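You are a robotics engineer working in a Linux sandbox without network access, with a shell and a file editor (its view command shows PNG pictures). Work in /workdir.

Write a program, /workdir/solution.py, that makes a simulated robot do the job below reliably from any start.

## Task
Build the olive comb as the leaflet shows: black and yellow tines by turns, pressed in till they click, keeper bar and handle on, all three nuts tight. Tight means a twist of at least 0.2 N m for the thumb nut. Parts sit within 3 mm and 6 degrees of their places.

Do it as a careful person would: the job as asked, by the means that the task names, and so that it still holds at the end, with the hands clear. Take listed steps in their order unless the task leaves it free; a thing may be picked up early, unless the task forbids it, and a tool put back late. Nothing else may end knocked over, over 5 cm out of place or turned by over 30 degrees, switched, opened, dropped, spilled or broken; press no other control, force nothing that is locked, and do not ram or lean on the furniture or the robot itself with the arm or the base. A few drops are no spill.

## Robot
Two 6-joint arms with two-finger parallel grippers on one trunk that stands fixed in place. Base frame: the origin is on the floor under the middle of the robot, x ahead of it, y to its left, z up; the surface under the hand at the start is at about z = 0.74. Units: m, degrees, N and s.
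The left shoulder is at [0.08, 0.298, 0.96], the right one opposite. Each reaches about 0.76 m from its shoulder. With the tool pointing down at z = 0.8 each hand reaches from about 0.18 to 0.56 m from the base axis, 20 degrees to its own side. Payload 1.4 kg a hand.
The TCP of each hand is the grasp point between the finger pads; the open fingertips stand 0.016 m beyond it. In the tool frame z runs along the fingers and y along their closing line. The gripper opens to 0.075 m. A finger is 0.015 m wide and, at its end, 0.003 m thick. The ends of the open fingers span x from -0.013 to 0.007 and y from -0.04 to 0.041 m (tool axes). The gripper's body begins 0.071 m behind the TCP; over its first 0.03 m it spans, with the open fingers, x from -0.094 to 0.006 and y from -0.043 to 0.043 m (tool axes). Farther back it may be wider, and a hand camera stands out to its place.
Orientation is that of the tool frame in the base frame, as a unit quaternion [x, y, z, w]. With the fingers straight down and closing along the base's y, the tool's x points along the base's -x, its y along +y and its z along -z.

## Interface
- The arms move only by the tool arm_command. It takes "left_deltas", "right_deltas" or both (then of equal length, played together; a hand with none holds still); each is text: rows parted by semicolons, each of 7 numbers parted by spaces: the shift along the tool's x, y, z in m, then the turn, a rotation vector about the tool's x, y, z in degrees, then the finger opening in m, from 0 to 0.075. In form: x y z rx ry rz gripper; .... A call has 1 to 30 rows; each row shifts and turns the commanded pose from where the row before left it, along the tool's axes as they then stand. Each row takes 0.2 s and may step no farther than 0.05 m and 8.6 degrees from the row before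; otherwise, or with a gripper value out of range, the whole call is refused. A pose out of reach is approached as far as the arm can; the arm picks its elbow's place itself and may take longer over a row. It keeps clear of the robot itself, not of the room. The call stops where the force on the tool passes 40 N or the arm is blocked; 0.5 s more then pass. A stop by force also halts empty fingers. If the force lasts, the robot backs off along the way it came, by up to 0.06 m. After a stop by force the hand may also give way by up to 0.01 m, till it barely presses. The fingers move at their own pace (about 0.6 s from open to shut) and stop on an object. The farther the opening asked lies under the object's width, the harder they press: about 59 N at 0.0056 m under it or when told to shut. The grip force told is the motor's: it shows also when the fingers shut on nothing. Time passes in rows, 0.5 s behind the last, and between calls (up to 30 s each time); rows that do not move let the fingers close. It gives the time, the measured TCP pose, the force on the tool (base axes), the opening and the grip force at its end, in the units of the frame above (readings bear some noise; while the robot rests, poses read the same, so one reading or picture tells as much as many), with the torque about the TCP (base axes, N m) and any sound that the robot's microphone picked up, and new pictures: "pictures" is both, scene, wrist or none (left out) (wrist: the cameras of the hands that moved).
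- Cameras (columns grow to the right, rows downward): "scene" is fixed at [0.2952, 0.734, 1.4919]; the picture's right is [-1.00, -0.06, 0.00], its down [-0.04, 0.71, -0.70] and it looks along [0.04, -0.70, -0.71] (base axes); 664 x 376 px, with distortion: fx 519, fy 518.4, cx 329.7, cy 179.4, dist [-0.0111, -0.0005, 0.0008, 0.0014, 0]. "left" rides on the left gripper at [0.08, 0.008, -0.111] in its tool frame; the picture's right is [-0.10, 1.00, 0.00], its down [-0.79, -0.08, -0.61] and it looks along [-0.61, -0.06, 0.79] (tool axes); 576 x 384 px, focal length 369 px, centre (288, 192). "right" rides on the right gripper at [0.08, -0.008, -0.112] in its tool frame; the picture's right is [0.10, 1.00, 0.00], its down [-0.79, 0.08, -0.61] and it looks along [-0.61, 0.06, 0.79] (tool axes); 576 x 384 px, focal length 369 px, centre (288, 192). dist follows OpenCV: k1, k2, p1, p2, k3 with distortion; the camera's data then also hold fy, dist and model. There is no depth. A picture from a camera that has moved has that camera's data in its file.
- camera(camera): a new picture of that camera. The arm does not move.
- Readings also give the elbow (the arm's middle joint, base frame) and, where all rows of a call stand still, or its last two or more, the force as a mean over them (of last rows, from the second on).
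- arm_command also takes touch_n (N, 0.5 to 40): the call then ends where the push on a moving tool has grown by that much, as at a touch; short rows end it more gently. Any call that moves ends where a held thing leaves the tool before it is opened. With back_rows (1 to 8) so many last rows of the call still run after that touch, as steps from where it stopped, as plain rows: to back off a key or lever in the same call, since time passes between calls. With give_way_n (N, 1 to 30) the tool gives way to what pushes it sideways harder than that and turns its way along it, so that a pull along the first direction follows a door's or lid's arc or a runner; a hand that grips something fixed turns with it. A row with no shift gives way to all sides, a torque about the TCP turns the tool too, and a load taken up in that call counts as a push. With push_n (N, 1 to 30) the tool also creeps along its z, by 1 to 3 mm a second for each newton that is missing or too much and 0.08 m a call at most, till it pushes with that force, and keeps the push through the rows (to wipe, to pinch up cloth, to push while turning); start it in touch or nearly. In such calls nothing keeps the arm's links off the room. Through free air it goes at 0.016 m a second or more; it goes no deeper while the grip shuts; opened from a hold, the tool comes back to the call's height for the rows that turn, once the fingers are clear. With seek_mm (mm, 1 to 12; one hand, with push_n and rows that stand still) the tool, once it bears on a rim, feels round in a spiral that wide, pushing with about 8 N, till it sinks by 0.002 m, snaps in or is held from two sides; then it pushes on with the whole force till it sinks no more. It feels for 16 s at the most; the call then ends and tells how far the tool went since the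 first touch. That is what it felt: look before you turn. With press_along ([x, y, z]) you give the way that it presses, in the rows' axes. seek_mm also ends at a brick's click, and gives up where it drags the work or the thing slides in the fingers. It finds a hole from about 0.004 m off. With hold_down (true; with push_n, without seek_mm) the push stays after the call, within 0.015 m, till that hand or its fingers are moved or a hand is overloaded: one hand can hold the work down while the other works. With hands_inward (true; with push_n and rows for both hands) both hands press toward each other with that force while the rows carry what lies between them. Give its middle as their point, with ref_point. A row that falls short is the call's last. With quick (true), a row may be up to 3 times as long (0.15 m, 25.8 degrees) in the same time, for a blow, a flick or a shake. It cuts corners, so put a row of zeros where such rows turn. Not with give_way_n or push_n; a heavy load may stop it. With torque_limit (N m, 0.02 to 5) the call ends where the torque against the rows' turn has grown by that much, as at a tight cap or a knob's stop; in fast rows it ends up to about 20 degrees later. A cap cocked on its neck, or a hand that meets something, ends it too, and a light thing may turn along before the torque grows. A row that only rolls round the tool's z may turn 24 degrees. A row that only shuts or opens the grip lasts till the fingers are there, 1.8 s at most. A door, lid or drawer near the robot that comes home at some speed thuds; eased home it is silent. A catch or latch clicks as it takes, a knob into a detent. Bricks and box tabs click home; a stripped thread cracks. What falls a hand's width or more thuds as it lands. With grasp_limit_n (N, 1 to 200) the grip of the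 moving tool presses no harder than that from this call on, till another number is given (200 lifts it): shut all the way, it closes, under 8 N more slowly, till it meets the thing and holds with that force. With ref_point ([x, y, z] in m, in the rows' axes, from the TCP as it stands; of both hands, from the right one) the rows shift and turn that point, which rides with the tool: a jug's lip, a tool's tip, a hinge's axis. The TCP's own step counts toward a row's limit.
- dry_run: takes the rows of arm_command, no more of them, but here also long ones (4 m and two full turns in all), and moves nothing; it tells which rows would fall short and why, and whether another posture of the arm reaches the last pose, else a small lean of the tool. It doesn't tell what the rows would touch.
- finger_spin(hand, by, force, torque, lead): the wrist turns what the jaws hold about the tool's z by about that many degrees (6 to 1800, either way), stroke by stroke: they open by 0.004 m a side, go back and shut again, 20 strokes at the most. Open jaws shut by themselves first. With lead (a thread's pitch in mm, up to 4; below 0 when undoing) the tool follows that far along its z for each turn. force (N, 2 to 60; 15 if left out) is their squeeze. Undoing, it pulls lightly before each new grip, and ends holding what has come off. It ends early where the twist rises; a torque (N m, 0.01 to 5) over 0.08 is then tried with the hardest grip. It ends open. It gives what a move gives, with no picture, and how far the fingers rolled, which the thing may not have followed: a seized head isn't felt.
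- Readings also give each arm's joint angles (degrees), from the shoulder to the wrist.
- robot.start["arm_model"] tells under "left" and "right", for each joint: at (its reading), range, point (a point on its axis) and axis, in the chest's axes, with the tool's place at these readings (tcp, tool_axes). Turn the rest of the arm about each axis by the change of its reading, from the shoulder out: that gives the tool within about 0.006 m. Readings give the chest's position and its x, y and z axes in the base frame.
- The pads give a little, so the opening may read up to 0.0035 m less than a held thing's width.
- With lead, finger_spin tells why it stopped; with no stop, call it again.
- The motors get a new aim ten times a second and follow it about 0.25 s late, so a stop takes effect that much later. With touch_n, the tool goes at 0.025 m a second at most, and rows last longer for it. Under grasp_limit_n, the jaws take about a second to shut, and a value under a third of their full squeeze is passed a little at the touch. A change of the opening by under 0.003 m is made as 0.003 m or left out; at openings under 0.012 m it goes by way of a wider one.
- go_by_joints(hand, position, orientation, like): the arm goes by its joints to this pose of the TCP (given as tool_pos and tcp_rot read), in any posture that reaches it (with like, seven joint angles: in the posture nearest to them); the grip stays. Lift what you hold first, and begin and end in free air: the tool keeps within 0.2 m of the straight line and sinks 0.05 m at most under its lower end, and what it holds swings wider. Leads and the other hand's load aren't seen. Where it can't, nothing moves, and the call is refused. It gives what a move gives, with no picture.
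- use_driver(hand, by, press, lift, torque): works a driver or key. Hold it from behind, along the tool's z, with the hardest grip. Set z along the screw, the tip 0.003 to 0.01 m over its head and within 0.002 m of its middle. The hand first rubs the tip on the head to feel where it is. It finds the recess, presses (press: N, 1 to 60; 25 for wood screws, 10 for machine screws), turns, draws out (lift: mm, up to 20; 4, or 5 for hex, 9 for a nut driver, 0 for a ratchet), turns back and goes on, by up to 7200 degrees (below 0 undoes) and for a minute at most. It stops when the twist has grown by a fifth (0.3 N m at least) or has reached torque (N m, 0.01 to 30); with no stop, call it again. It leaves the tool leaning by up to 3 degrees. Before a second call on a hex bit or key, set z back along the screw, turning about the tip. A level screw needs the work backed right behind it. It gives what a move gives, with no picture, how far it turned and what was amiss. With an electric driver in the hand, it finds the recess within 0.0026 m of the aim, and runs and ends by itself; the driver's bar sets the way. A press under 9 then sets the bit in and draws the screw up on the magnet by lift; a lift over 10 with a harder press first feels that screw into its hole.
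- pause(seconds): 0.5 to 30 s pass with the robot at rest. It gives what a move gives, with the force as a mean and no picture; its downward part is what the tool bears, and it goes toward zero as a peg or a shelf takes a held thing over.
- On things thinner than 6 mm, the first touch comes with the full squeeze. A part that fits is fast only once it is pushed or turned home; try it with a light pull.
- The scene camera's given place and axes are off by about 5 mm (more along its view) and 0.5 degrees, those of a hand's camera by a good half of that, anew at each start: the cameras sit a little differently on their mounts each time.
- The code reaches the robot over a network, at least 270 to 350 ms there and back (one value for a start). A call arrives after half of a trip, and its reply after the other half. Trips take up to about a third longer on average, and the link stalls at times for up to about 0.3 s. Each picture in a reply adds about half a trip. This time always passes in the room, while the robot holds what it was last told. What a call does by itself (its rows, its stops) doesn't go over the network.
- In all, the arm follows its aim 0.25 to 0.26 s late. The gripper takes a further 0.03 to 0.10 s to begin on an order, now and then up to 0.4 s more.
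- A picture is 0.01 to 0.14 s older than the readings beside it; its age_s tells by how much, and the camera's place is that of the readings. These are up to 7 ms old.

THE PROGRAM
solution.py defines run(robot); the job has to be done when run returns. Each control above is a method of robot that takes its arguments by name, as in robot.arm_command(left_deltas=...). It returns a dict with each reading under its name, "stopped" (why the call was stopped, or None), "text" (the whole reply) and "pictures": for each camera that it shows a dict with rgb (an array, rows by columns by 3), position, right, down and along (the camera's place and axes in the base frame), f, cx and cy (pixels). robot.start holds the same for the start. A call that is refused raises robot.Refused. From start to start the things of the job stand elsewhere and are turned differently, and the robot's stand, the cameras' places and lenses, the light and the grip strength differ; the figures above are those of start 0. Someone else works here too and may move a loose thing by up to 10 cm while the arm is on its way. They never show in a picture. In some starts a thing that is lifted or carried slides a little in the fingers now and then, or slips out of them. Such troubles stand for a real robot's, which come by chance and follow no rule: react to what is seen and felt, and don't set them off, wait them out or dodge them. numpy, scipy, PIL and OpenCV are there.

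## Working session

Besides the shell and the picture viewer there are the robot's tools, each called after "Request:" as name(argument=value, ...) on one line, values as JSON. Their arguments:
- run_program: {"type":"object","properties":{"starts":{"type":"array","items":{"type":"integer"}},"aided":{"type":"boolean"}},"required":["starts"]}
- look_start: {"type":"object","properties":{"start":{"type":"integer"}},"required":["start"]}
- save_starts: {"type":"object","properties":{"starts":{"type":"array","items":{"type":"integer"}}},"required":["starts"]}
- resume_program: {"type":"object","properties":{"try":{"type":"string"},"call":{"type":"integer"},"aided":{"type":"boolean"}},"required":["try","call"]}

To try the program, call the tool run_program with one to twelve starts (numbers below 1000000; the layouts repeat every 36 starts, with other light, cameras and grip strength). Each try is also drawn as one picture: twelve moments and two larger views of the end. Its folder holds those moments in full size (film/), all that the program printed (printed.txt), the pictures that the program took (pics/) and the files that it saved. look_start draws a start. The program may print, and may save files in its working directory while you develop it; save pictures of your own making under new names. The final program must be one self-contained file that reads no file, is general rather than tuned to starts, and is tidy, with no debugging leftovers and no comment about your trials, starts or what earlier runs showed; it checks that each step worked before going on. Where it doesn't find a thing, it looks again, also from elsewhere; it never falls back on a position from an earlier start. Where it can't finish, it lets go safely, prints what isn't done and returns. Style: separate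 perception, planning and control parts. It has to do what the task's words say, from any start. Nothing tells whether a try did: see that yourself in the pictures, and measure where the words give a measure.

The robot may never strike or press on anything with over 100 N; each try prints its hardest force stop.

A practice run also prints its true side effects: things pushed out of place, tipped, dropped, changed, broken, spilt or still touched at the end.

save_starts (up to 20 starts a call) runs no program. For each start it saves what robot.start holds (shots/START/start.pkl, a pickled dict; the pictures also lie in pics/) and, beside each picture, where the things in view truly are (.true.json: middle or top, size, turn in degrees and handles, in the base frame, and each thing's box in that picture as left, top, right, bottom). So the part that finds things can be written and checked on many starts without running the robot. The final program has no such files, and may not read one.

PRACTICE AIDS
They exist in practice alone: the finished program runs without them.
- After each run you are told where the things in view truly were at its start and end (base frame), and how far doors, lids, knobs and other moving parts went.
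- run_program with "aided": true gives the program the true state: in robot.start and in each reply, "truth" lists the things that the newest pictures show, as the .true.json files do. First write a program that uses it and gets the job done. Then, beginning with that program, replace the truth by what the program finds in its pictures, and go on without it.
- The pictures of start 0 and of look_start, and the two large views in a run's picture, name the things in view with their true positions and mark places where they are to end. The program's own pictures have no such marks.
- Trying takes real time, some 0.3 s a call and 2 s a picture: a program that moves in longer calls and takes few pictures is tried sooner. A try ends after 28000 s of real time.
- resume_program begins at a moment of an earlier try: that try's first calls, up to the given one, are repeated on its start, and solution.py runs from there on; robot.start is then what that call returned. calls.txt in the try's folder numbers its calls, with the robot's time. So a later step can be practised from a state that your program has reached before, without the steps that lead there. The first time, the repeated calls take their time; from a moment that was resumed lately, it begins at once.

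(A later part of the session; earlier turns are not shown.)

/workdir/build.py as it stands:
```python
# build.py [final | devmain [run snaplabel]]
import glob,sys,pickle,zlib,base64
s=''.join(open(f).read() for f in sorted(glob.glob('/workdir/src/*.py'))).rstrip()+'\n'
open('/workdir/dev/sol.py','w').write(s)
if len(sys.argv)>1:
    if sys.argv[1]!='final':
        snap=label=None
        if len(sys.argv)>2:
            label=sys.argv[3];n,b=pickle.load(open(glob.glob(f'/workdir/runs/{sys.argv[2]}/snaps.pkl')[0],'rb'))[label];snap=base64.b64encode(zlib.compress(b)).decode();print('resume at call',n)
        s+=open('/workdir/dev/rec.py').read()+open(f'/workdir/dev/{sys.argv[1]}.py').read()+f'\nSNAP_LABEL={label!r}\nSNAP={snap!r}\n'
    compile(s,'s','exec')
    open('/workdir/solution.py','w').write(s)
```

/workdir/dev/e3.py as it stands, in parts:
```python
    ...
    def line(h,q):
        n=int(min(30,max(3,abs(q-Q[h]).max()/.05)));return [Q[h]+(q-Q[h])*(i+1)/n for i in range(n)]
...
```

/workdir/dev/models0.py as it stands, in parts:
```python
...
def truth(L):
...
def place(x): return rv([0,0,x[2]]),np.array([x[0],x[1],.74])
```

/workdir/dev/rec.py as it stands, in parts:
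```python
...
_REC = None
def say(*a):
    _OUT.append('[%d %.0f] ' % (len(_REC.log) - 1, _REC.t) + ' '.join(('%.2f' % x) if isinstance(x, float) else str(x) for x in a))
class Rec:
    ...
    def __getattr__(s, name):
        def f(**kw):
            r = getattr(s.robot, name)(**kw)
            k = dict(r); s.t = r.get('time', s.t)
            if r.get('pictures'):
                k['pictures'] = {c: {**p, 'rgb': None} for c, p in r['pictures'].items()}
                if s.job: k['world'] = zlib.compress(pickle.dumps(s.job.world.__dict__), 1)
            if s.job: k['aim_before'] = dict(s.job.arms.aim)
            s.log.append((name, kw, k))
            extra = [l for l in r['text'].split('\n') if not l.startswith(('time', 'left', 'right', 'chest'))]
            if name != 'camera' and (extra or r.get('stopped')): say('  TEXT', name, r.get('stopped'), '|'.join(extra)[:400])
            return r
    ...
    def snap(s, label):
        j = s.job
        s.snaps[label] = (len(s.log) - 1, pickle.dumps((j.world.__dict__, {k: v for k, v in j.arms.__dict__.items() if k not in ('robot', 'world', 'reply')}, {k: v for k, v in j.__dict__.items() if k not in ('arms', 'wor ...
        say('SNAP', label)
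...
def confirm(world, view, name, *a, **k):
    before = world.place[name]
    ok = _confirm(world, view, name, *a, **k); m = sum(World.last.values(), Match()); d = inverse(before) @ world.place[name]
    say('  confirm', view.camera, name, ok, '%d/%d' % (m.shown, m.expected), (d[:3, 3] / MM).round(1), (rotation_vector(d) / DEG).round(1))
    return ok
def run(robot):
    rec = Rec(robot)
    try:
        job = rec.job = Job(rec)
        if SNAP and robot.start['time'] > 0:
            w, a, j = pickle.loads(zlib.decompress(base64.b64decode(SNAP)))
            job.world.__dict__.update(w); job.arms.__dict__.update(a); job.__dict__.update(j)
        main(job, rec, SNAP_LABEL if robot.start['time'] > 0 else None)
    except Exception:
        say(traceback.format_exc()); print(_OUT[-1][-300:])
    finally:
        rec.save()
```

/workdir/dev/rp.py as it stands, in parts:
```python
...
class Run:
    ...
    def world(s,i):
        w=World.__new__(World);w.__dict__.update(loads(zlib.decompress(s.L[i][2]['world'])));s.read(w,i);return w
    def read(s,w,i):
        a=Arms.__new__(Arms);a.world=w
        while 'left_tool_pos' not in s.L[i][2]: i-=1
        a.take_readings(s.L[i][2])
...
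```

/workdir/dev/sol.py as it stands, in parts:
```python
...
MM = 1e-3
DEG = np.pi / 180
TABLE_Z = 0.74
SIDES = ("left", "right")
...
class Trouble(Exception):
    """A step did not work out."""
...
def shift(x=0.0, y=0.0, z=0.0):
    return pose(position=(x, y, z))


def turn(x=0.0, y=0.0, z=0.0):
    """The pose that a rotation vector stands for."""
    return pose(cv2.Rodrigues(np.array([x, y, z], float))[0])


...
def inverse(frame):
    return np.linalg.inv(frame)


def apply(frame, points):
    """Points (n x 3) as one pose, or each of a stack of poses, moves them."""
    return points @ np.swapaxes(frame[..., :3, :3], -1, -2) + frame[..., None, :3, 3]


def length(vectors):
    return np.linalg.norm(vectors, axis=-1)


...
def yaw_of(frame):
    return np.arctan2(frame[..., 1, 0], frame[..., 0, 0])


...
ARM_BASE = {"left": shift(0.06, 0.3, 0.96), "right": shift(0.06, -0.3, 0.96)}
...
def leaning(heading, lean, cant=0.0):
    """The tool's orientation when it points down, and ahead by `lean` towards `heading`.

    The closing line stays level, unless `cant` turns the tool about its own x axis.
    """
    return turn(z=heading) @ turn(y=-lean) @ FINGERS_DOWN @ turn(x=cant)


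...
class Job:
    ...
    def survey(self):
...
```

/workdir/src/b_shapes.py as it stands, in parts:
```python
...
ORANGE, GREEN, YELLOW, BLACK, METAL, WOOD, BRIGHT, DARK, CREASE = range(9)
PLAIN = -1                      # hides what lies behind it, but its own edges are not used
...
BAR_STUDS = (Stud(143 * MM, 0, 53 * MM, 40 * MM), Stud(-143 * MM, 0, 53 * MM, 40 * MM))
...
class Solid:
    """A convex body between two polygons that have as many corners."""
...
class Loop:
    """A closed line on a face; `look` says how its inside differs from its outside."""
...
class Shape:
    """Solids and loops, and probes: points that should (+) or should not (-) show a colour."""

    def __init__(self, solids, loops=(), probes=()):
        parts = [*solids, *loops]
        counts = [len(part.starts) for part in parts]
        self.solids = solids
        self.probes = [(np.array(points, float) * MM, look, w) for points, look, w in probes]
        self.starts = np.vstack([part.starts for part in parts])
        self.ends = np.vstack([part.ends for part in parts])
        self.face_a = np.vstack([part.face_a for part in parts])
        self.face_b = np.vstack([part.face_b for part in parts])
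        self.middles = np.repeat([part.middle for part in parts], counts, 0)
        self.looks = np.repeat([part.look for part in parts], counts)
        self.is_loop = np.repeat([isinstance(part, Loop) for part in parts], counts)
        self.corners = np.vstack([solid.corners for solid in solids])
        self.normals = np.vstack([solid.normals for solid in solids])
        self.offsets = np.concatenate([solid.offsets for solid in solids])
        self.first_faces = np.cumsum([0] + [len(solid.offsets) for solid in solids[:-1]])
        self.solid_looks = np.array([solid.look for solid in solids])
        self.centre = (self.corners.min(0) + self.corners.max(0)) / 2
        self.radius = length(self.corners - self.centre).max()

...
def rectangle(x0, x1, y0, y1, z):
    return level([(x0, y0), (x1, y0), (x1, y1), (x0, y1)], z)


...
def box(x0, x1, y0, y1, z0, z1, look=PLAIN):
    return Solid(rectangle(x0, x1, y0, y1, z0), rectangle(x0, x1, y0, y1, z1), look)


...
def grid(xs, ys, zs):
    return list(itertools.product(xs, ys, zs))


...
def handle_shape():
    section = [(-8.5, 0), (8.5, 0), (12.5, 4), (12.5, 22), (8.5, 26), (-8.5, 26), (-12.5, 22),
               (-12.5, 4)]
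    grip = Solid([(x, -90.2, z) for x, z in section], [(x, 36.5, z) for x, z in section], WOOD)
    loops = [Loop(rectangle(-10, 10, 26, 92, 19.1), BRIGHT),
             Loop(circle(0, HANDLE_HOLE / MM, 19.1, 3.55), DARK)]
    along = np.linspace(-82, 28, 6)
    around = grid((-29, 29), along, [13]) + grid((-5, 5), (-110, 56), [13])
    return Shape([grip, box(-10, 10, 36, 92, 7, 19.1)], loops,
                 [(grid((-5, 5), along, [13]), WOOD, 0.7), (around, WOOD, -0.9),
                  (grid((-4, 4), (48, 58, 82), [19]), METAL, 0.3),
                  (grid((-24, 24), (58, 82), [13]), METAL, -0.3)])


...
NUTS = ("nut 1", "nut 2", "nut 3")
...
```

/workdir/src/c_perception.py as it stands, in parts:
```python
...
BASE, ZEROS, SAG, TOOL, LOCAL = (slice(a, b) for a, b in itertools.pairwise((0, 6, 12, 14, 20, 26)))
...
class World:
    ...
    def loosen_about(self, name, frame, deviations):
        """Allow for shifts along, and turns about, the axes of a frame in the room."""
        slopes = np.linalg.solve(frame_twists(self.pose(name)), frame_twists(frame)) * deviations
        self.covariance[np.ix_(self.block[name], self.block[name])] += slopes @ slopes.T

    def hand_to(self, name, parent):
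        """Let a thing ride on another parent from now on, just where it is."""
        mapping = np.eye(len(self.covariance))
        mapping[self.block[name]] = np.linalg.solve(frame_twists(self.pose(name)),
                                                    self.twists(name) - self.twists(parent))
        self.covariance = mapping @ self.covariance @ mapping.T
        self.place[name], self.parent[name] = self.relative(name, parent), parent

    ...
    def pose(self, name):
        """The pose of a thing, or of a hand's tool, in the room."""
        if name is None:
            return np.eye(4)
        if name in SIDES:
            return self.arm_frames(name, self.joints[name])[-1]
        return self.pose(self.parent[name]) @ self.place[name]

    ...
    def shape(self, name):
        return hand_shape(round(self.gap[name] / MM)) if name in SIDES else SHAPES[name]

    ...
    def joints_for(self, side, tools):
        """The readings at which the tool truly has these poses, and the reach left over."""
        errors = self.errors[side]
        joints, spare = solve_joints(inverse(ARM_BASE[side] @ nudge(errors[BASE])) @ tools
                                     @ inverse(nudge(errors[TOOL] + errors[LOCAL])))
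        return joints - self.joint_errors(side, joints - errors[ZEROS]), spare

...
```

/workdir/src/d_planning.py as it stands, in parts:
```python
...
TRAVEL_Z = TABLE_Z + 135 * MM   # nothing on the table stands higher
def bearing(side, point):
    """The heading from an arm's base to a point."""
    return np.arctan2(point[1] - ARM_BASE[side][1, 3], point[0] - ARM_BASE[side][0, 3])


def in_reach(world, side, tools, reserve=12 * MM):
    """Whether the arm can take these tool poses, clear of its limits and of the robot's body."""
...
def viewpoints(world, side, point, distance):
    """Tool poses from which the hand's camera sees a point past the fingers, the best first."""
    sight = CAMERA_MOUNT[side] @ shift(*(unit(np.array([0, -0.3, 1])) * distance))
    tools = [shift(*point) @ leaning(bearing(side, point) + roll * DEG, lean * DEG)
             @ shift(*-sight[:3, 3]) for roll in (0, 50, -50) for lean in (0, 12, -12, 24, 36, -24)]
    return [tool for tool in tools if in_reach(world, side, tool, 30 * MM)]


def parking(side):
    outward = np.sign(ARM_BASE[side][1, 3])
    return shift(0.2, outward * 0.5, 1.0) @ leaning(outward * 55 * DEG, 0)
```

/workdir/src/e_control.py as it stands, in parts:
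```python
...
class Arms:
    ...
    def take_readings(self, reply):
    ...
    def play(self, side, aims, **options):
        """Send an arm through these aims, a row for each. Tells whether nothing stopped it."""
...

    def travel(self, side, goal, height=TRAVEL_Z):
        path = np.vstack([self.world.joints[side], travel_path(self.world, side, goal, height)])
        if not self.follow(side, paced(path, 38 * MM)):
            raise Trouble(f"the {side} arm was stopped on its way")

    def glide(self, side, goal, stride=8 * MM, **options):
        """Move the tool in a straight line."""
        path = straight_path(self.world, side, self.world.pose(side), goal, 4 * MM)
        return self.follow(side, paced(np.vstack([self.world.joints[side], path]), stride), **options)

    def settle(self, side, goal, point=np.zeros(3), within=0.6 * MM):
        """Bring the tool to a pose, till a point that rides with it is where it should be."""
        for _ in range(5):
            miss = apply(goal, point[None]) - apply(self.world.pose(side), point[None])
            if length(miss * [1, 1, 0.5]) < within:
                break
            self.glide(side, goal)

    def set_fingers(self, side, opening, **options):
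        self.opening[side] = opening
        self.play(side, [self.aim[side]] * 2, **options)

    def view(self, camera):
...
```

View /workdir/v/a.png

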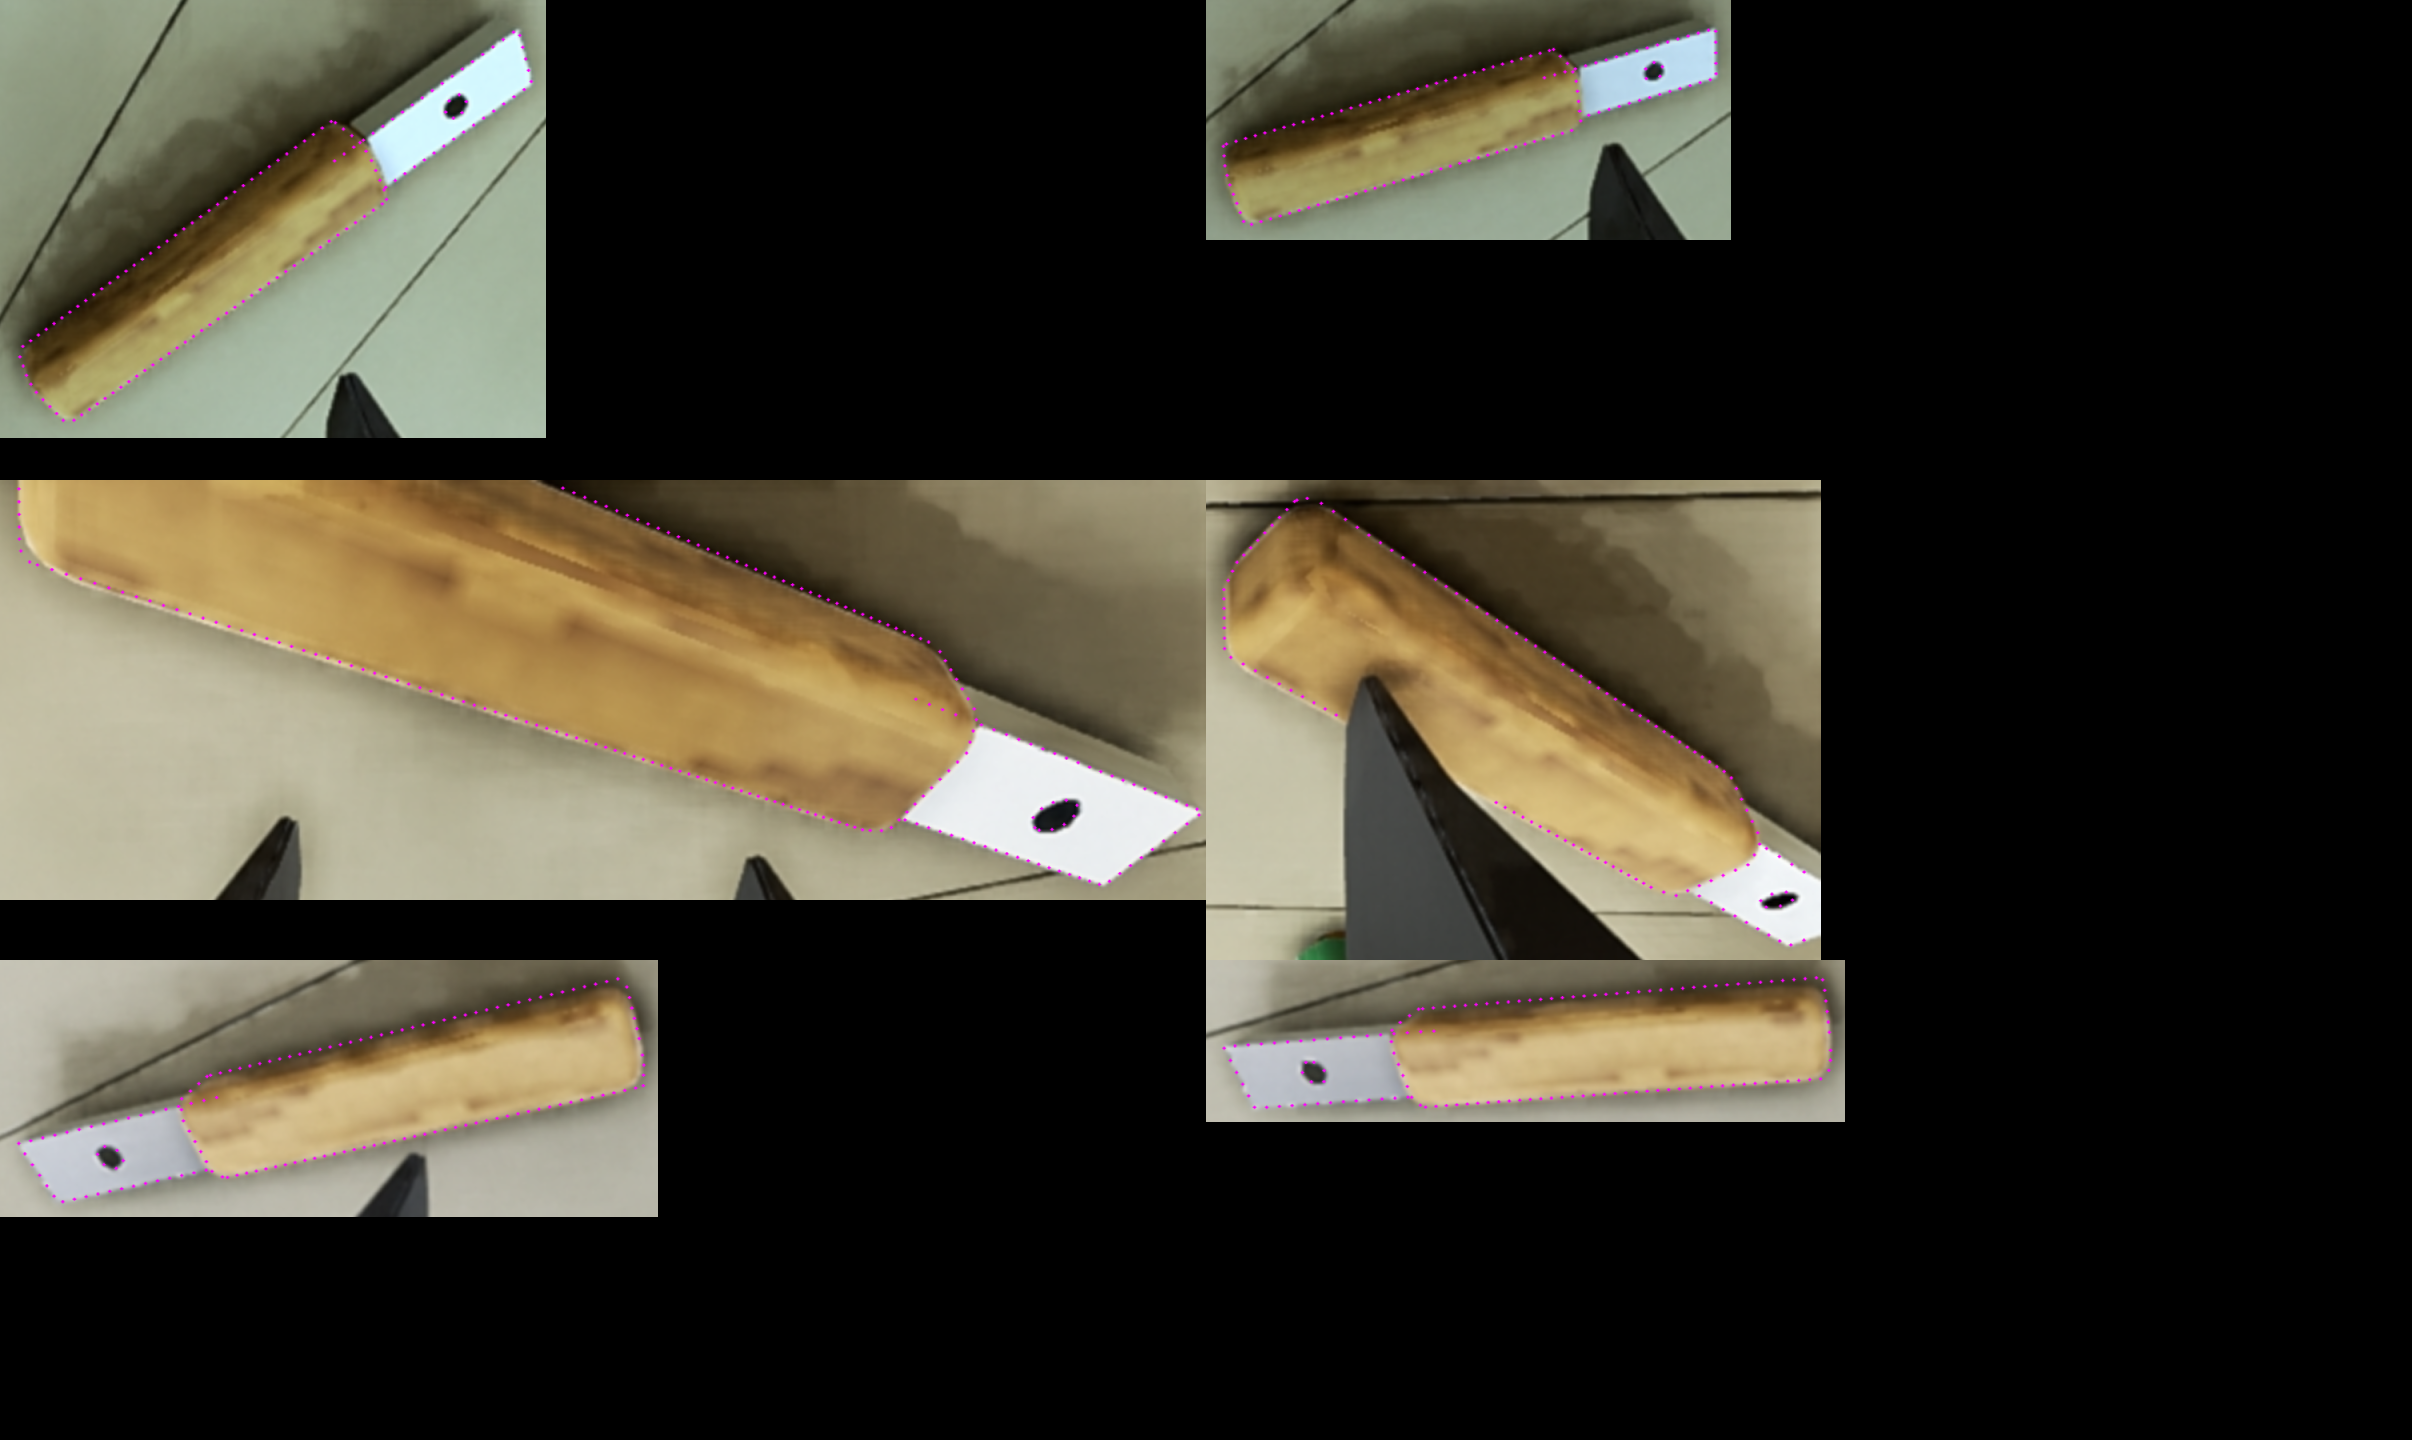

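```bash
cd /workdir && python - <<'E'
s=open('src/b_shapes.py').read()
s=s.replace('''    """Solids and loops, and probes: points that should (+) or should not (-) show a colour."""

    def __init__(self, solids, loops=(), probes=()):''','''    """Solids and loops, and probes: points that should (+) or should not (-) show a colour.

    Edges under the height `shaded` are lost in the thing's own shadow.
    """

    def __init__(self, solids, loops=(), probes=(), shaded=-np.inf):''')
s=s.replace('''        self.is_loop = np.repeat(''','''        self.looks[np.maximum(self.starts, self.ends)[:, 2] < shaded * MM] = PLAIN
        self.is_loop = np.repeat(''')
a=s.index("    section = [(-8.5, 0)");b=s.index("    loops = [Loop(rectangle(-10, 10, 26")
s=s[:a]+'''    section = [(-8.7, -13), (8.7, -13), (13, -8.7), (13, 8.7), (8.7, 13), (-8.7, 13), (-13, 8.7),
               (-13, -8.7)]
    rings = [[(x * size, y, 13 + z * size) for x, z in section]
             for y, size in ((-92, 0.68), (-87.7, 1), (33.7, 1), (38, 0.68))]
    grip = [Solid(a, b, WOOD) for a, b in itertools.pairwise(rings)]
'''+s[b:]
s=s.replace("Loop(rectangle(-10, 10, 26, 92, 19.1), BRIGHT)","Loop(rectangle(-10, 10, 38, 92, 19.1), BRIGHT)").replace("Shape([grip, box(","Shape([*grip, box(").replace("(grid((-24, 24), (58, 82), [13]), METAL, -0.3)])","(grid((-24, 24), (58, 82), [13]), METAL, -0.3)], shaded=8)")
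open('src/b_shapes.py','w').write(s)
s=open('src/e_control.py').read()
s=s.replace('''    def travel(self, side, goal, height=TRAVEL_Z):
''','''    def check(self, side, goal):
        lowest = apply(goal, self.world.shape(side).corners)[:, 2].min()
        if lowest < TABLE_Z - 6 * MM or not in_reach(self.world, side, goal, 0):
            raise Trouble(f"the {side} arm cannot go where it should")

    def travel(self, side, goal, height=TRAVEL_Z):
        self.check(side, goal)
''').replace('''        """Move the tool in a straight line."""
''','''        """Move the tool in a straight line."""
        self.check(side, goal)
''')
open('src/e_control.py','w').write(s)
s=open('src/d_planning.py').read()
s=s.replace("return [tool for tool in tools if in_reach(world, side, tool, 30 * MM)]","return [tool for tool in tools if in_reach(world, side, tool, 30 * MM)\n            and tool[2, 3] > TRAVEL_Z + 20 * MM]")
open('src/d_planning.py','w').write(s)
s=open('dev/rec.py').read()
s=s.replace("'right', 'chest'))]","'right', 'chest', 'stops so'))]")
s=s.replace("def run(robot):","""def truth(name, near=None):
    for _, _, r in _REC.log[::-1]:
        if r.get('pictures'):
            ts = [t for t in r.get('truth') or [] if name in t['name']]
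            if near is not None: ts = sorted(ts, key=lambda t: length(np.array(t['centre']) - near))[:1]
            return [(t['centre'], t['yaw'], t['tilt']) for t in ts]
def run(robot):""")
open('dev/rec.py','w').write(s)
E
cat > dev/x2.py <<'E'
def main(job, rec, label):
    w, a = job.world, job.arms
    h='right'
    def err(goal,tag):
        say(tag,(w.pose(h)[:3,3]-goal[:3,3])/MM,'q',(w.joints[h]-w.joints_for(h,goal)[0])/DEG,'lead',(a.aim[h]-w.joints[h])/DEG,a.reply[h+'_contact_force'],a.reply[h+'_ft_torque'],w.gap[h]/MM)
    if not label:
        job.survey(); rec.snap('surveyed')
        for s in SIDES: say(s, w.errors[s][ZEROS]/DEG, w.errors[s][:3]/MM)
        for n in ('head','rack','bar','handle',*NUTS): say(n, w.pose(n)[:3,3]/MM, yaw_of(w.pose(n))/DEG)
        for h,x,L in (('left',-.06,20),('right',.1,0)):
            p=apply(w.pose('head'),np.array([[x,0,.085]]))[0]
            G=shift(*p)@leaning(bearing(h,p),L*DEG);a.travel(h,G);q0=a.aim[h];confirm(w,a.view(h),'head')
            for k,d in enumerate(np.r_[np.arange(0,1.01,.2),np.arange(.9,-1.01,-.1),np.arange(-.9,1.01,.1)]):
                a.play(h,[q0+d*DEG*np.array([1,1,-1,1,1,1])])
                say('H',h,'%.1f'%d,(w.joints[h]-q0)/DEG*[1,1,-1,1,1,1],a.reply[h+'_contact_force'])
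                if k%10==5: confirm(w,a.view(h),'head');say('   local',w.errors[h][LOCAL][:3]/MM,w.errors[h][LOCAL][3:]/DEG)
            a.travel(h,parking(h))
        name=min(NUTS,key=lambda n:length(w.pose(n)[:2,3]-ARM_BASE[h][:2,3]))
        def grip():
            p=apply(w.pose(name),np.array([[0,0,.021]]))[0]
            return next(G for G in (shift(*p)@leaning(bearing(h,p),L*DEG) for L in (0,5,10,15,20)) if in_reach(w,h,G,5*MM))
        a.opening[h]=.045;a.travel(h,shift(z=.04)@grip());confirm(w,a.view(h),name)
        a.glide(h,grip());a.settle(h,grip());err(grip(),'at nut');confirm(w,a.view(h),name)
        a.set_fingers(h,0);err(grip(),'gripped');w.hand_to(name,h);w.loosen_about(name,w.pose(h),np.r_[1*MM,1.5*MM,.2*MM,1*DEG,1*DEG,0])
        st=BAR_STUDS[0]
        def goal(z):
            s=apply(w.pose('head'),np.array([[st.x,st.y,st.top+z]]))[0]
            T=inverse(w.place[name]); T=turn(z=bearing(h,s)+40*DEG-(np.arctan2(T[1,1],T[0,1])-np.pi/2))@T
            return shift(*s)@T
        a.travel(h,goal(.02),TABLE_Z+.07);v=a.view(h);confirm(w,v,'head');confirm(w,v,name);say('in hand',w.place[name][:3,3]/MM)
        a.glide(h,goal(.005));a.settle(h,goal(.005));confirm(w,a.view(h),'head');a.settle(h,goal(.005));err(goal(0),'over');say(truth('nut',goal(0)[:3,3]))
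        job.name=name;rec.snap('over')
        for z in (2,0,-2,-4,-7):
            a.glide(h,goal(z*MM));err(goal(0),'down %d'%z)
        a.view(h);say(truth('nut',goal(0)[:3,3]));rec.snap('on')
        for k in range(5):
            r=rec.finger_spin(hand=h,by=360 if k<2 else 1080,lead=1.0 if k else 1.5,force=15,torque=.3);a.take_readings(r);err(goal(0),'spun');a.view(h);say(truth('nut',goal(0)[:3,3]),truth('head'))
E
python build.py x2
```

```text
(no output)
```

Request:
run_program(starts=[11], aided=true)

```text
start 11: the program ran to its end; ended at 456 s after 179 calls; force stops 0; side effects: comb head is still touched; picture: runs/008_start11/film.png
truly, at the start (base frame, m): comb head middle [0.423, -0.053, 0.767], turned -100.0 degrees; keeper bar middle [0.239, -0.279, 0.746], turned -103.0 degrees; comb handle middle [0.339, -0.355, 0.753], turned 169.0 degrees; long tine middle [0.497, 0.35, 0.794], turned -119.0 degrees; long tine middle [0.48, 0.318, 0.794], turned -119.0 degrees; long tine middle [0.462, 0.287, 0.794], turned -119.0 degrees; long tine middle [0.444, 0.255, 0.794], turned -119.0 degrees; long tine middle [0.427, 0.224, 0.794], turned -119.0 degrees; long tine middle [0.409, 0.193, 0.794], turned -119.0 degrees; short tine middle [0.447, 0.357, 0.783], turned -119.0 degrees; short tine middle [0.429, 0.326, 0.783], turned -119.0 degrees; short tine middle [0.411, 0.295, 0.783], turned -119.0 degrees; short tine middle [0.394, 0.263, 0.783], turned -119.0 degrees; short tine middle [0.376, 0.232, 0.783], turned -119.0 degrees; thumb nut middle [0.514, -0.32, 0.748], turned 20.0 degrees; thumb nut middle [0.536, -0.395, 0.748], turned 138.0 degrees
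truly, at the end (base frame, m): comb head middle [0.435, -0.053, 0.767], turned -104.0 degrees; keeper bar middle [0.239, -0.279, 0.746], turned -103.0 degrees; comb handle middle [0.339, -0.355, 0.753], turned 169.0 degrees; long tine middle [0.497, 0.35, 0.794], turned -119.0 degrees; long tine middle [0.48, 0.318, 0.794], turned -119.0 degrees; long tine middle [0.462, 0.287, 0.794], turned -119.0 degrees; long tine middle [0.444, 0.255, 0.794], turned -119.0 degrees; long tine middle [0.427, 0.224, 0.794], turned -119.0 degrees; long tine middle [0.409, 0.193, 0.794], turned -119.0 degrees; short tine middle [0.394, 0.263, 0.783], turned -119.0 degrees; short tine middle [0.376, 0.232, 0.783], turned -119.0 degrees; thumb nut middle [0.435, -0.199, 0.794], turned -66.0 degrees; thumb nut middle [0.536, -0.395, 0.748], turned 138.0 degrees; thumb nut middle [0.527, -0.456, 0.748], turned 161.0 degrees; olive comb leaflet middle [0.691, 0.0, 0.873], turned -89.0 degrees; tine board middle [0.432, 0.283, 0.748], turned -119.0 degrees
```

```bash
cd /workdir && cut -c1-400 runs/008_start11/out.txt | grep -v "confirm.*True" | sed 's/  */ /g'
```

```text
[40 77] SNAP surveyed
[40 77] left [-0.21 0.12 0.7 -0.04 -0.3 0.21] [-7.07 5.76 2.74]
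[40 77] right [ 0.07 -0.12 0.27 4.36 1.47 3.3 ] [ 5.35 -3.36 -1.23]
[40 77] head [442.62 -58.45 740. ] -99.86
[40 77] rack [421.36 286.24 740. ] -119.48
[40 77] bar [ 222.33 -282.59 740. ] -102.51
[40 77] handle [ 326.08 -359.02 740. ] 169.38
[40 77] nut 1 [ 502.13 -324.78 740. ] -2.32
[40 77] nut 2 [ 514.81 -460.39 740. ] 5.27
[40 77] nut 3 [ 523.56 -398.36 740. ] -4.16
[43 82] H left 0.0 [-0.06 -0.49 -0.04 0.04 0.32 -0.14] [0.2, -1.5, 1.2]
[44 83] H left 0.2 [ 0.12 -0.39 -0.04 0.08 0.29 -0.11] [1.7, -1.2, 0.2]
[45 84] H left 0.4 [ 0.4 -0.19 -0.04 0.2 0.35 -0.04] [-5.4, 3.7, 0.9]
[46 85] H left 0.6 [0.66 0.19 0.34 0.34 0.3 0.19] [6.2, -5.3, -0.8]
[47 86] H left 0.8 [0.78 0.26 0.41 0.57 0.73 0.31] [5.1, -4.9, -0.1]
[48 88] H left 1.0 [0.97 0.41 0.51 0.71 0.85 0.67] [-0.8, 0.3, 0.7]
[49 88] local [ 0.29 -1.08 0.11] [ 0. -0.02 0.1 ]
[50 89] H left 0.9 [0.91 0.44 0.57 0.79 0.93 0.83] [-1.8, 1.6, -0.1]
[51 90] H left 0.8 [0.67 0.42 0.58 0.58 0.89 0.85] [-0.6, 0.1, -1.4]
[52 92] H left 0.7 [0.67 0.4 0.42 0.44 0.84 0.85] [2.0, -1.2, 2.3]
[53 93] H left 0.6 [0.7 0.36 0.11 0.3 0.84 0.61] [2.7, -1.9, -0.3]
[54 94] H left 0.5 [0.57 0.41 0.2 0.34 0.86 0.63] [-0.4, 0.6, 0.0]
[55 95] H left 0.4 [0.38 0.4 0.11 0.24 0.82 0.55] [-1.7, 0.6, 0.5]
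[56 96] H left 0.3 [ 0.41 0.32 -0.06 -0.03 0.33 0.48] [7.1, -4.3, -0.7]
[57 97] H left 0.2 [ 0.35 0.31 -0.13 0.01 0.36 0.4 ] [7.5, -5.4, -0.9]
[58 98] H left 0.1 [ 0.33 0.11 -0.56 -0.22 0.31 0.37] [7.1, -4.5, -0.8]
[59 100] H left 0.0 [ 0.18 0.02 -0.62 -0.28 0.33 0.22] [6.7, -5.9, -1.0]
[60 100] local [0.49 0.14 0.27] [-0.05 -0.03 0.1 ]
[61 101] H left -0.1 [ 0.03 -0.07 -0.69 -0.32 -0.04 0.07] [4.0, -2.4, -0.4]
[62 102] H left -0.2 [-0.05 -0.01 -0.61 -0.3 -0.04 -0.05] [3.5, -1.7, -0.5]
[63 104] H left -0.3 [-0.18 -0.06 -0.6 -0.3 0.02 -0.1 ] [5.2, -2.8, -0.5]
[64 105] H left -0.4 [-0.22 -0.06 -0.65 -0.35 -0.02 -0.07] [2.6, -1.4, -0.2]
[65 106] H left -0.5 [-0.36 -0.55 -1.53 -1.03 -0.1 -0.24] [-7.6, 5.8, -0.2]
[66 107] H left -0.6 [-0.44 -0.55 -1.39 -0.9 -0.51 -0.52] [1.8, -1.6, 0.3]
[67 108] H left -0.7 [-0.46 -0.56 -1.45 -0.95 -0.5 -0.45] [-0.2, 0.3, -1.3]
[68 109] H left -0.8 [-0.68 -0.62 -1.4 -1.32 -0.41 -0.47] [9.1, -6.1, -0.7]
[69 110] H left -0.9 [-0.79 -0.52 -1.23 -1.1 -0.47 -0.52] [2.2, -1.6, -0.2]
[70 111] H left -1.0 [-0.83 -0.64 -1.42 -1.16 -0.88 -0.77] [-8.0, 6.7, -1.0]
[71 111] local [0.35 0.66 0.26] [-0.05 -0.06 -0.04]
[72 113] H left -0.9 [-0.75 -0.69 -1.45 -1.15 -0.87 -0.8 ] [-0.6, 0.4, 0.1]
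[73 114] H left -0.8 [-0.75 -0.67 -1.42 -1.14 -0.89 -0.8 ] [1.3, -1.3, 0.4]
[74 115] H left -0.7 [-0.67 -0.63 -1.31 -1.02 -0.91 -0.77] [-0.6, 0.9, -1.6]
[75 116] H left -0.6 [-0.57 -0.76 -1.64 -1.41 -0.88 -0.74] [5.9, -4.9, 0.1]
[76 117] H left -0.5 [-0.51 -0.64 -0.91 -0.82 -0.47 -0.53] [6.4, -4.9, -0.2]
[77 118] H left -0.4 [-0.44 -0.61 -1.02 -0.78 -0.4 -0.43] [-4.2, 1.7, -0.9]
[78 119] H left -0.3 [-0.4 -0.59 -0.96 -0.74 -0.39 -0.42] [2.1, -1.3, -0.8]
[79 120] H left -0.2 [-0.33 -0.64 -1.05 -0.77 -0.38 -0.27] [-1.8, 0.7, -0.1]
[80 121] H left -0.1 [-0.35 -0.6 -0.96 -0.67 -0.04 -0.15] [-3.0, 3.1, -2.0]
[81 122] H left -0.0 [-0.08 -0.63 -1.05 -0.77 0.04 -0.17] [-0.2, -0.8, 0.2]
[82 122] local [ 0.46 -0.86 0.01] [ 0.04 -0.03 0.07]
[83 124] H left 0.1 [ 0. -0.47 -0.4 -0.02 0.01 -0.07] [-3.5, 2.1, -0.4]
[84 125] H left 0.2 [ 0.08 -0.47 -0.34 0.09 -0. -0.09] [-2.1, 1.0, 0.3]
[85 126] H left 0.3 [ 0.26 -0.44 -0.32 -0.07 0. 0.01] [7.9, -6.6, -0.4]
[86 128] H left 0.4 [ 0.22 -0.28 -0.25 0.13 0.45 -0. ] [-3.5, 2.8, -0.1]
[87 128] H left 0.5 [ 0.17 -0.01 0.03 0.12 0.49 0.44] [8.6, -6.3, -0.6]
[88 130] H left 0.6 [0.51 0.1 0.12 0.23 0.51 0.43] [0.1, -0.8, -0.3]
[89 131] H left 0.7 [0.63 0.12 0.06 0.37 0.53 0.53] [-3.4, 2.3, 0.5]
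[90 132] H left 0.8 [0.8 0.21 0.18 0.47 0.52 0.54] [-2.6, 1.3, -0.3]
[91 133] H left 0.9 [0.82 0.47 0.7 0.94 0.96 0.59] [-1.5, 2.6, 0.2]
[92 134] H left 1.0 [0.93 0.56 0.71 1.04 0.96 0.72] [-9.8, 7.4, 0.0]
[93 134] local [ 0.3 -1.05 -0.14] [ 0.06 -0.06 0.12]
[97 147] H right 0.0 [-0.03 -0.63 -0.4 -0.27 0.09 -0.1 ] [0.4, 0.2, 0.6]
[98 148] H right 0.2 [ 0.05 -0.32 -0.35 -0.18 0.24 0.07] [-1.3, -0.6, 1.0]
[99 149] H right 0.4 [0.23 0.04 0.14 0.24 0.23 0.26] [8.0, 2.8, -0.6]
[100 150] H right 0.6 [0.36 0.11 0.02 0.12 0.5 0.35] [0.5, -0.3, 0.5]
[101 151] H right 0.8 [0.6 0.51 0.56 0.8 0.5 0.75] [-3.1, -2.3, 0.0]
[102 152] H right 1.0 [0.83 0.44 0.32 0.54 0.81 0.73] [3.5, 0.3, 0.2]
[103 152] local [-0.45 -0.91 0.26] [ 0.01 -0.03 -0.05]
[104 154] H right 0.9 [0.78 0.58 0.48 0.68 0.77 0.88] [-1.9, -0.1, -0.4]
[105 155] H right 0.8 [0.74 0.55 0.44 0.57 0.71 0.83] [-0.2, 0.7, 1.2]
[106 156] H right 0.7 [0.74 0.55 0.44 0.57 0.71 0.83] [0.7, 0.0, 1.2]
[107 157] H right 0.6 [0.59 0.54 0.49 0.63 0.71 0.64] [1.4, 0.3, 0.9]
[108 159] H right 0.5 [0.56 0.55 0.48 0.66 0.71 0.67] [-1.4, 0.1, -1.1]
[109 160] H right 0.4 [0.58 0.58 0.5 0.53 0.38 0.45] [0.9, 0.2, 0.1]
[110 161] H right 0.3 [0.51 0.61 0.56 0.67 0.39 0.41] [-2.7, -0.2, -1.0]
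[111 162] H right 0.2 [ 0.27 0.44 0.03 -0.15 0.46 0.44] [2.0, 2.0, 0.1]
[112 163] H right 0.1 [ 0.25 0.41 0.03 -0.11 0.4 0.35] [2.6, 0.4, -0.2]
[113 164] H right 0.0 [ 0.13 0.48 0.08 -0.04 0.19 0.21] [0.7, 0.5, -1.4]
[114 164] local [-0.22 0.84 0.03] [-0.06 -0.05 -0.18]
[115 166] H right -0.1 [ 0.01 0.17 -0.08 -0.27 0.2 0.01] [6.4, 3.6, -2.0]
[116 167] H right -0.2 [-0.02 0.22 -0.19 -0.34 -0.12 -0.06] [-0.3, 0.1, -0.4]
[117 168] H right -0.3 [-0.02 0.24 -0.13 -0.3 -0.12 -0.07] [0.9, -0.2, 0.5]
[118 169] H right -0.4 [-0.26 -0.14 -0.59 -0.76 -0.1 -0.08] [3.2, 1.8, -0.3]
[119 170] H right -0.5 [-0.41 -0.16 -0.71 -0.79 -0.24 -0.27] [0.5, 0.7, -0.3]
[120 171] H right -0.6 [-0.54 -0.3 -0.72 -0.89 -0.28 -0.34] [2.5, 1.6, -0.4]
[121 172] H right -0.7 [-0.49 -0.27 -0.68 -0.83 -0.61 -0.5 ] [1.4, 1.0, -0.7]
[122 173] H right -0.8 [-0.56 -0.54 -0.9 -1.06 -0.52 -0.58] [9.6, 3.7, -1.5]
[123 174] H right -0.9 [-0.63 -0.47 -0.95 -0.88 -0.82 -0.73] [-8.2, -2.4, -0.5]
[124 176] H right -1.0 [-0.8 -0.6 -1.13 -1.26 -0.8 -0.77] [-2.5, -1.2, -0.5]
[125 176] local [-0.12 0.64 0.3 ] [-0.06 -0.06 -0.18]
[126 178] H right -0.9 [-0.58 -0.52 -1.11 -1.31 -0.81 -0.98] [2.3, 1.1, -0.1]
[127 179] H right -0.8 [-0.61 -0.54 -1.06 -1.14 -0.79 -0.85] [9.2, 4.4, -1.4]
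[128 180] H right -0.7 [-0.65 -0.61 -1.3 -1.31 -0.79 -0.87] [1.2, 1.3, -0.3]
[129 181] H right -0.6 [-0.57 -0.52 -1.14 -0.87 -0.7 -0.68] [-2.4, -0.9, -0.9]
[130 182] H right -0.5 [-0.54 -0.59 -1.16 -0.94 -0.71 -0.7 ] [-1.3, -0.2, -0.3]
[131 183] H right -0.4 [-0.54 -0.61 -1.16 -1.18 -0.63 -0.49] [1.3, 0.9, 0.2]
[132 184] H right -0.3 [-0.55 -0.55 -0.96 -0.7 -0.36 -0.39] [-0.4, -1.7, -0.5]
[133 185] H right -0.2 [-0.35 -0.54 -0.88 -0.62 -0.37 -0.43] [-0.5, -1.9, 0.7]
[134 186] H right -0.1 [-0.39 -0.48 -0.71 -0.55 -0.15 -0.18] [-9.6, -2.2, -1.1]
[135 187] H right -0.0 [-0.25 -0.49 -0.65 -0.6 -0.06 -0.09] [3.1, 2.2, 0.9]
[136 187] local [-0.16 -0.1 0.32] [-0.03 -0.05 -0.1 ]
[137 189] H right 0.1 [-0.03 -0.55 -0.72 -0.61 -0.06 -0.16] [-0.7, -0.4, 0.2]
[138 190] H right 0.2 [ 0.15 -0.08 -0.14 -0.15 -0.14 -0.13] [4.4, 0.9, -0.5]
[139 191] H right 0.3 [0.1 0.08 0.07 0.03 0.21 0.12] [1.0, 0.2, 0.0]
[140 192] H right 0.4 [0.17 0.09 0.11 0.11 0.21 0.06] [-2.9, -2.5, -0.5]
[141 193] H right 0.5 [ 0.16 -0.02 -0.23 -0.1 0.44 0.28] [-6.8, -3.6, 0.3]
[142 194] H right 0.6 [0.44 0.27 0.23 0.5 0.47 0.7 ] [-4.9, -1.7, -0.7]
[143 196] H right 0.7 [0.53 0.26 0.3 0.48 0.41 0.6 ] [-0.4, 0.1, 0.4]
[144 196] H right 0.8 [0.58 0.36 0.46 0.57 0.69 0.83] [0.0, -0.5, 0.5]
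[145 198] H right 0.9 [0.68 0.33 0.35 0.48 0.68 0.78] [-0.3, -0.6, 1.1]
[146 199] H right 1.0 [0.79 0.26 0.32 0.45 0.89 0.83] [6.1, 2.5, -0.3]
[147 199] local [-0.16 -1.12 0.44] [ 0.02 -0.05 -0.03]
[151 212] at nut [-0.39 0.25 0.01] q [ 0.04 -0.12 0.23 -0.12 0.01 0.08] lead [ 0.16 0.57 -0.11 0.02 -0.14 0.14] [-0.3, 0.6, 0.7] [0.04, 0.04, -0.02] 44.90
[152 212] confirm right nut 1 False 40/66 [-0. 0. 0.] [0. 0. 0.]
[153 214] gripped [-0.77 -0.71 -1.26] q [-0.04 0.04 0.24 -0.19 -0.1 0.16] lead [ 0.24 0.41 -0.12 0.09 -0.04 0.06] [-0.3, 0.8, 0.8] [-0.04, 0.05, -0.01] 25.80
[155 218] in hand [-0.39 -0.05 20.21]
[163 228] over [0.07 0.21 5.29] q [ 0.03 -0.54 -0.44 0.92 -0.03 -0.1 ] lead [-0.13 0.38 0.13 -0.06 -0.1 -0.07] [0.4, 0.4, -0.2] [0.04, 0.02, -0.02] 25.80
[163 228] [([0.432, -0.199, 0.807], 78.0, 0)]
[163 228] SNAP over
[164 230] down 2 [-0.33 0.17 2.39] q [ 0.04 -0.37 0.01 0.26 -0.04 -0.17] lead [-0.14 0.55 -0.07 0.02 -0.09 0.35] [-0.2, 0.6, 1.6] [-0.01, 0.05, 0.0] 25.80
[165 231] down 0 [ 0.28 -0.4 -1.37] q [-0.09 0.15 0.09 -0.24 0.07 0.23] lead [-0.06 0.4 -0.16 0.14 -0.21 0.12] [7.5, 3.5, -0.9] [-0.07, 0.06, 0.03] 25.80
[166 232] down -2 [-0.69 -0.41 -2.94] q [ 0.1 0.24 0.4 -0.54 -0.26 -0.02] lead [-0. 0.37 -0.1 0.1 0.07 -0.18] [0.0, 0.6, 0.8] [0.04, 0.03, 0.03] 25.80
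[167 234] down -4 [-0.81 -0.46 -4.23] q [-0.11 0.28 0.61 -0.87 0.17 -0.12] lead [ 0.02 0.5 -0.41 0.03 -0.02 -0.07] [-2.5, -0.7, 0.1] [-0.01, 0.01, -0.01] 25.80
[168 235] down -7 [ 0.6 0.28 -6.2 ] q [-0. 0.62 0.51 -1.28 0.07 0.15] lead [ 0.1 0.6 -0.32 -0.11 -0.22 0.01] [-0.6, 0.8, 0.9] [0.17, 0.08, -0.03] 25.80
[169 235] [([0.432, -0.199, 0.795], 78.0, 0)]
[169 235] SNAP on
[170 266] TEXT finger_spin the arm has no room for the strokes fingers rolled: 143.0|strokes: 5|stopped: the arm has no room for the strokes
[170 266] spun [ -4.3 -1.68 -10.4 ] q [ -10.76 -9.3 18.42 -8.65 0.82 -149.51] lead [ 10.79 10.55 -18.26 7.28 -1.02 149.7 ] [-1.4, -0.4, 0.0] [0.01, -0.01, 0.0] 26.90
[171 266] [([0.429, -0.197, 0.794], -62.0, 0)] [([0.423, -0.051, 0.767], -101.0, 0)]
[172 331] TEXT finger_spin None fingers rolled: 3.0|strokes: 3
[172 331] spun [ 0.97 -4.07 -30.72] q [ -11.46 -5.69 18.45 -12.22 1.22 -149.36] lead [ 11.49 6.93 -18.3 10.86 -1.41 149.55] [0.5, 0.5, 0.2] [-0.01, 0.02, 0.08] 74.80
[173 331] [([0.433, -0.198, 0.794], -66.0, 0)] [([0.433, -0.051, 0.767], -104.0, 0)]
[174 360] TEXT finger_spin the arm has no room for the strokes fingers rolled: 3.0|strokes: 3|stopped: the arm has no room for the strokes
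[174 360] spun [ -3.02 -10.13 -34.79] q [ -12.61 -5.5 19.46 -12.66 1.84 -149.49] lead [ 12.64 6.75 -19.31 11.29 -2.03 149.68] [0.6, 0.4, 0.3] [0.02, -0.08, 0.04] 26.20
[175 360] [([0.431, -0.198, 0.794], -66.0, 0)] [([0.434, -0.051, 0.767], -104.0, 0)]
[176 425] TEXT finger_spin None fingers rolled: 3.0|strokes: 3
[176 425] spun [ 1.58 -12.68 -52.2 ] q [ -13.36 -2.18 19.13 -15.53 2.38 -149.51] lead [ 13.39 3.43 -18.97 14.17 -2.57 149.71] [0.4, 0.5, 1.2] [0.01, -0.04, -0.01] 75.10
[177 425] [([0.436, -0.199, 0.794], -65.0, 0)] [([0.436, -0.052, 0.767], -103.0, 0)]
[178 455] TEXT finger_spin the arm has no room for the strokes fingers rolled: 3.0|strokes: 3|stopped: the arm has no room for the strokes
[178 455] spun [ -0.41 -16.87 -55.51] q [ -14.24 -1.97 19.96 -16.38 2.93 -149.44] lead [ 14.27 3.22 -19.8 15.01 -3.12 149.64] [1.7, 0.8, 0.1] [0.01, -0.08, -0.01] 36.40
[179 455] [([0.435, -0.199, 0.794], -66.0, 0)] [([0.435, -0.052, 0.767], -104.0, 0)]
[179 455] real time 371.26 pictures 47
```

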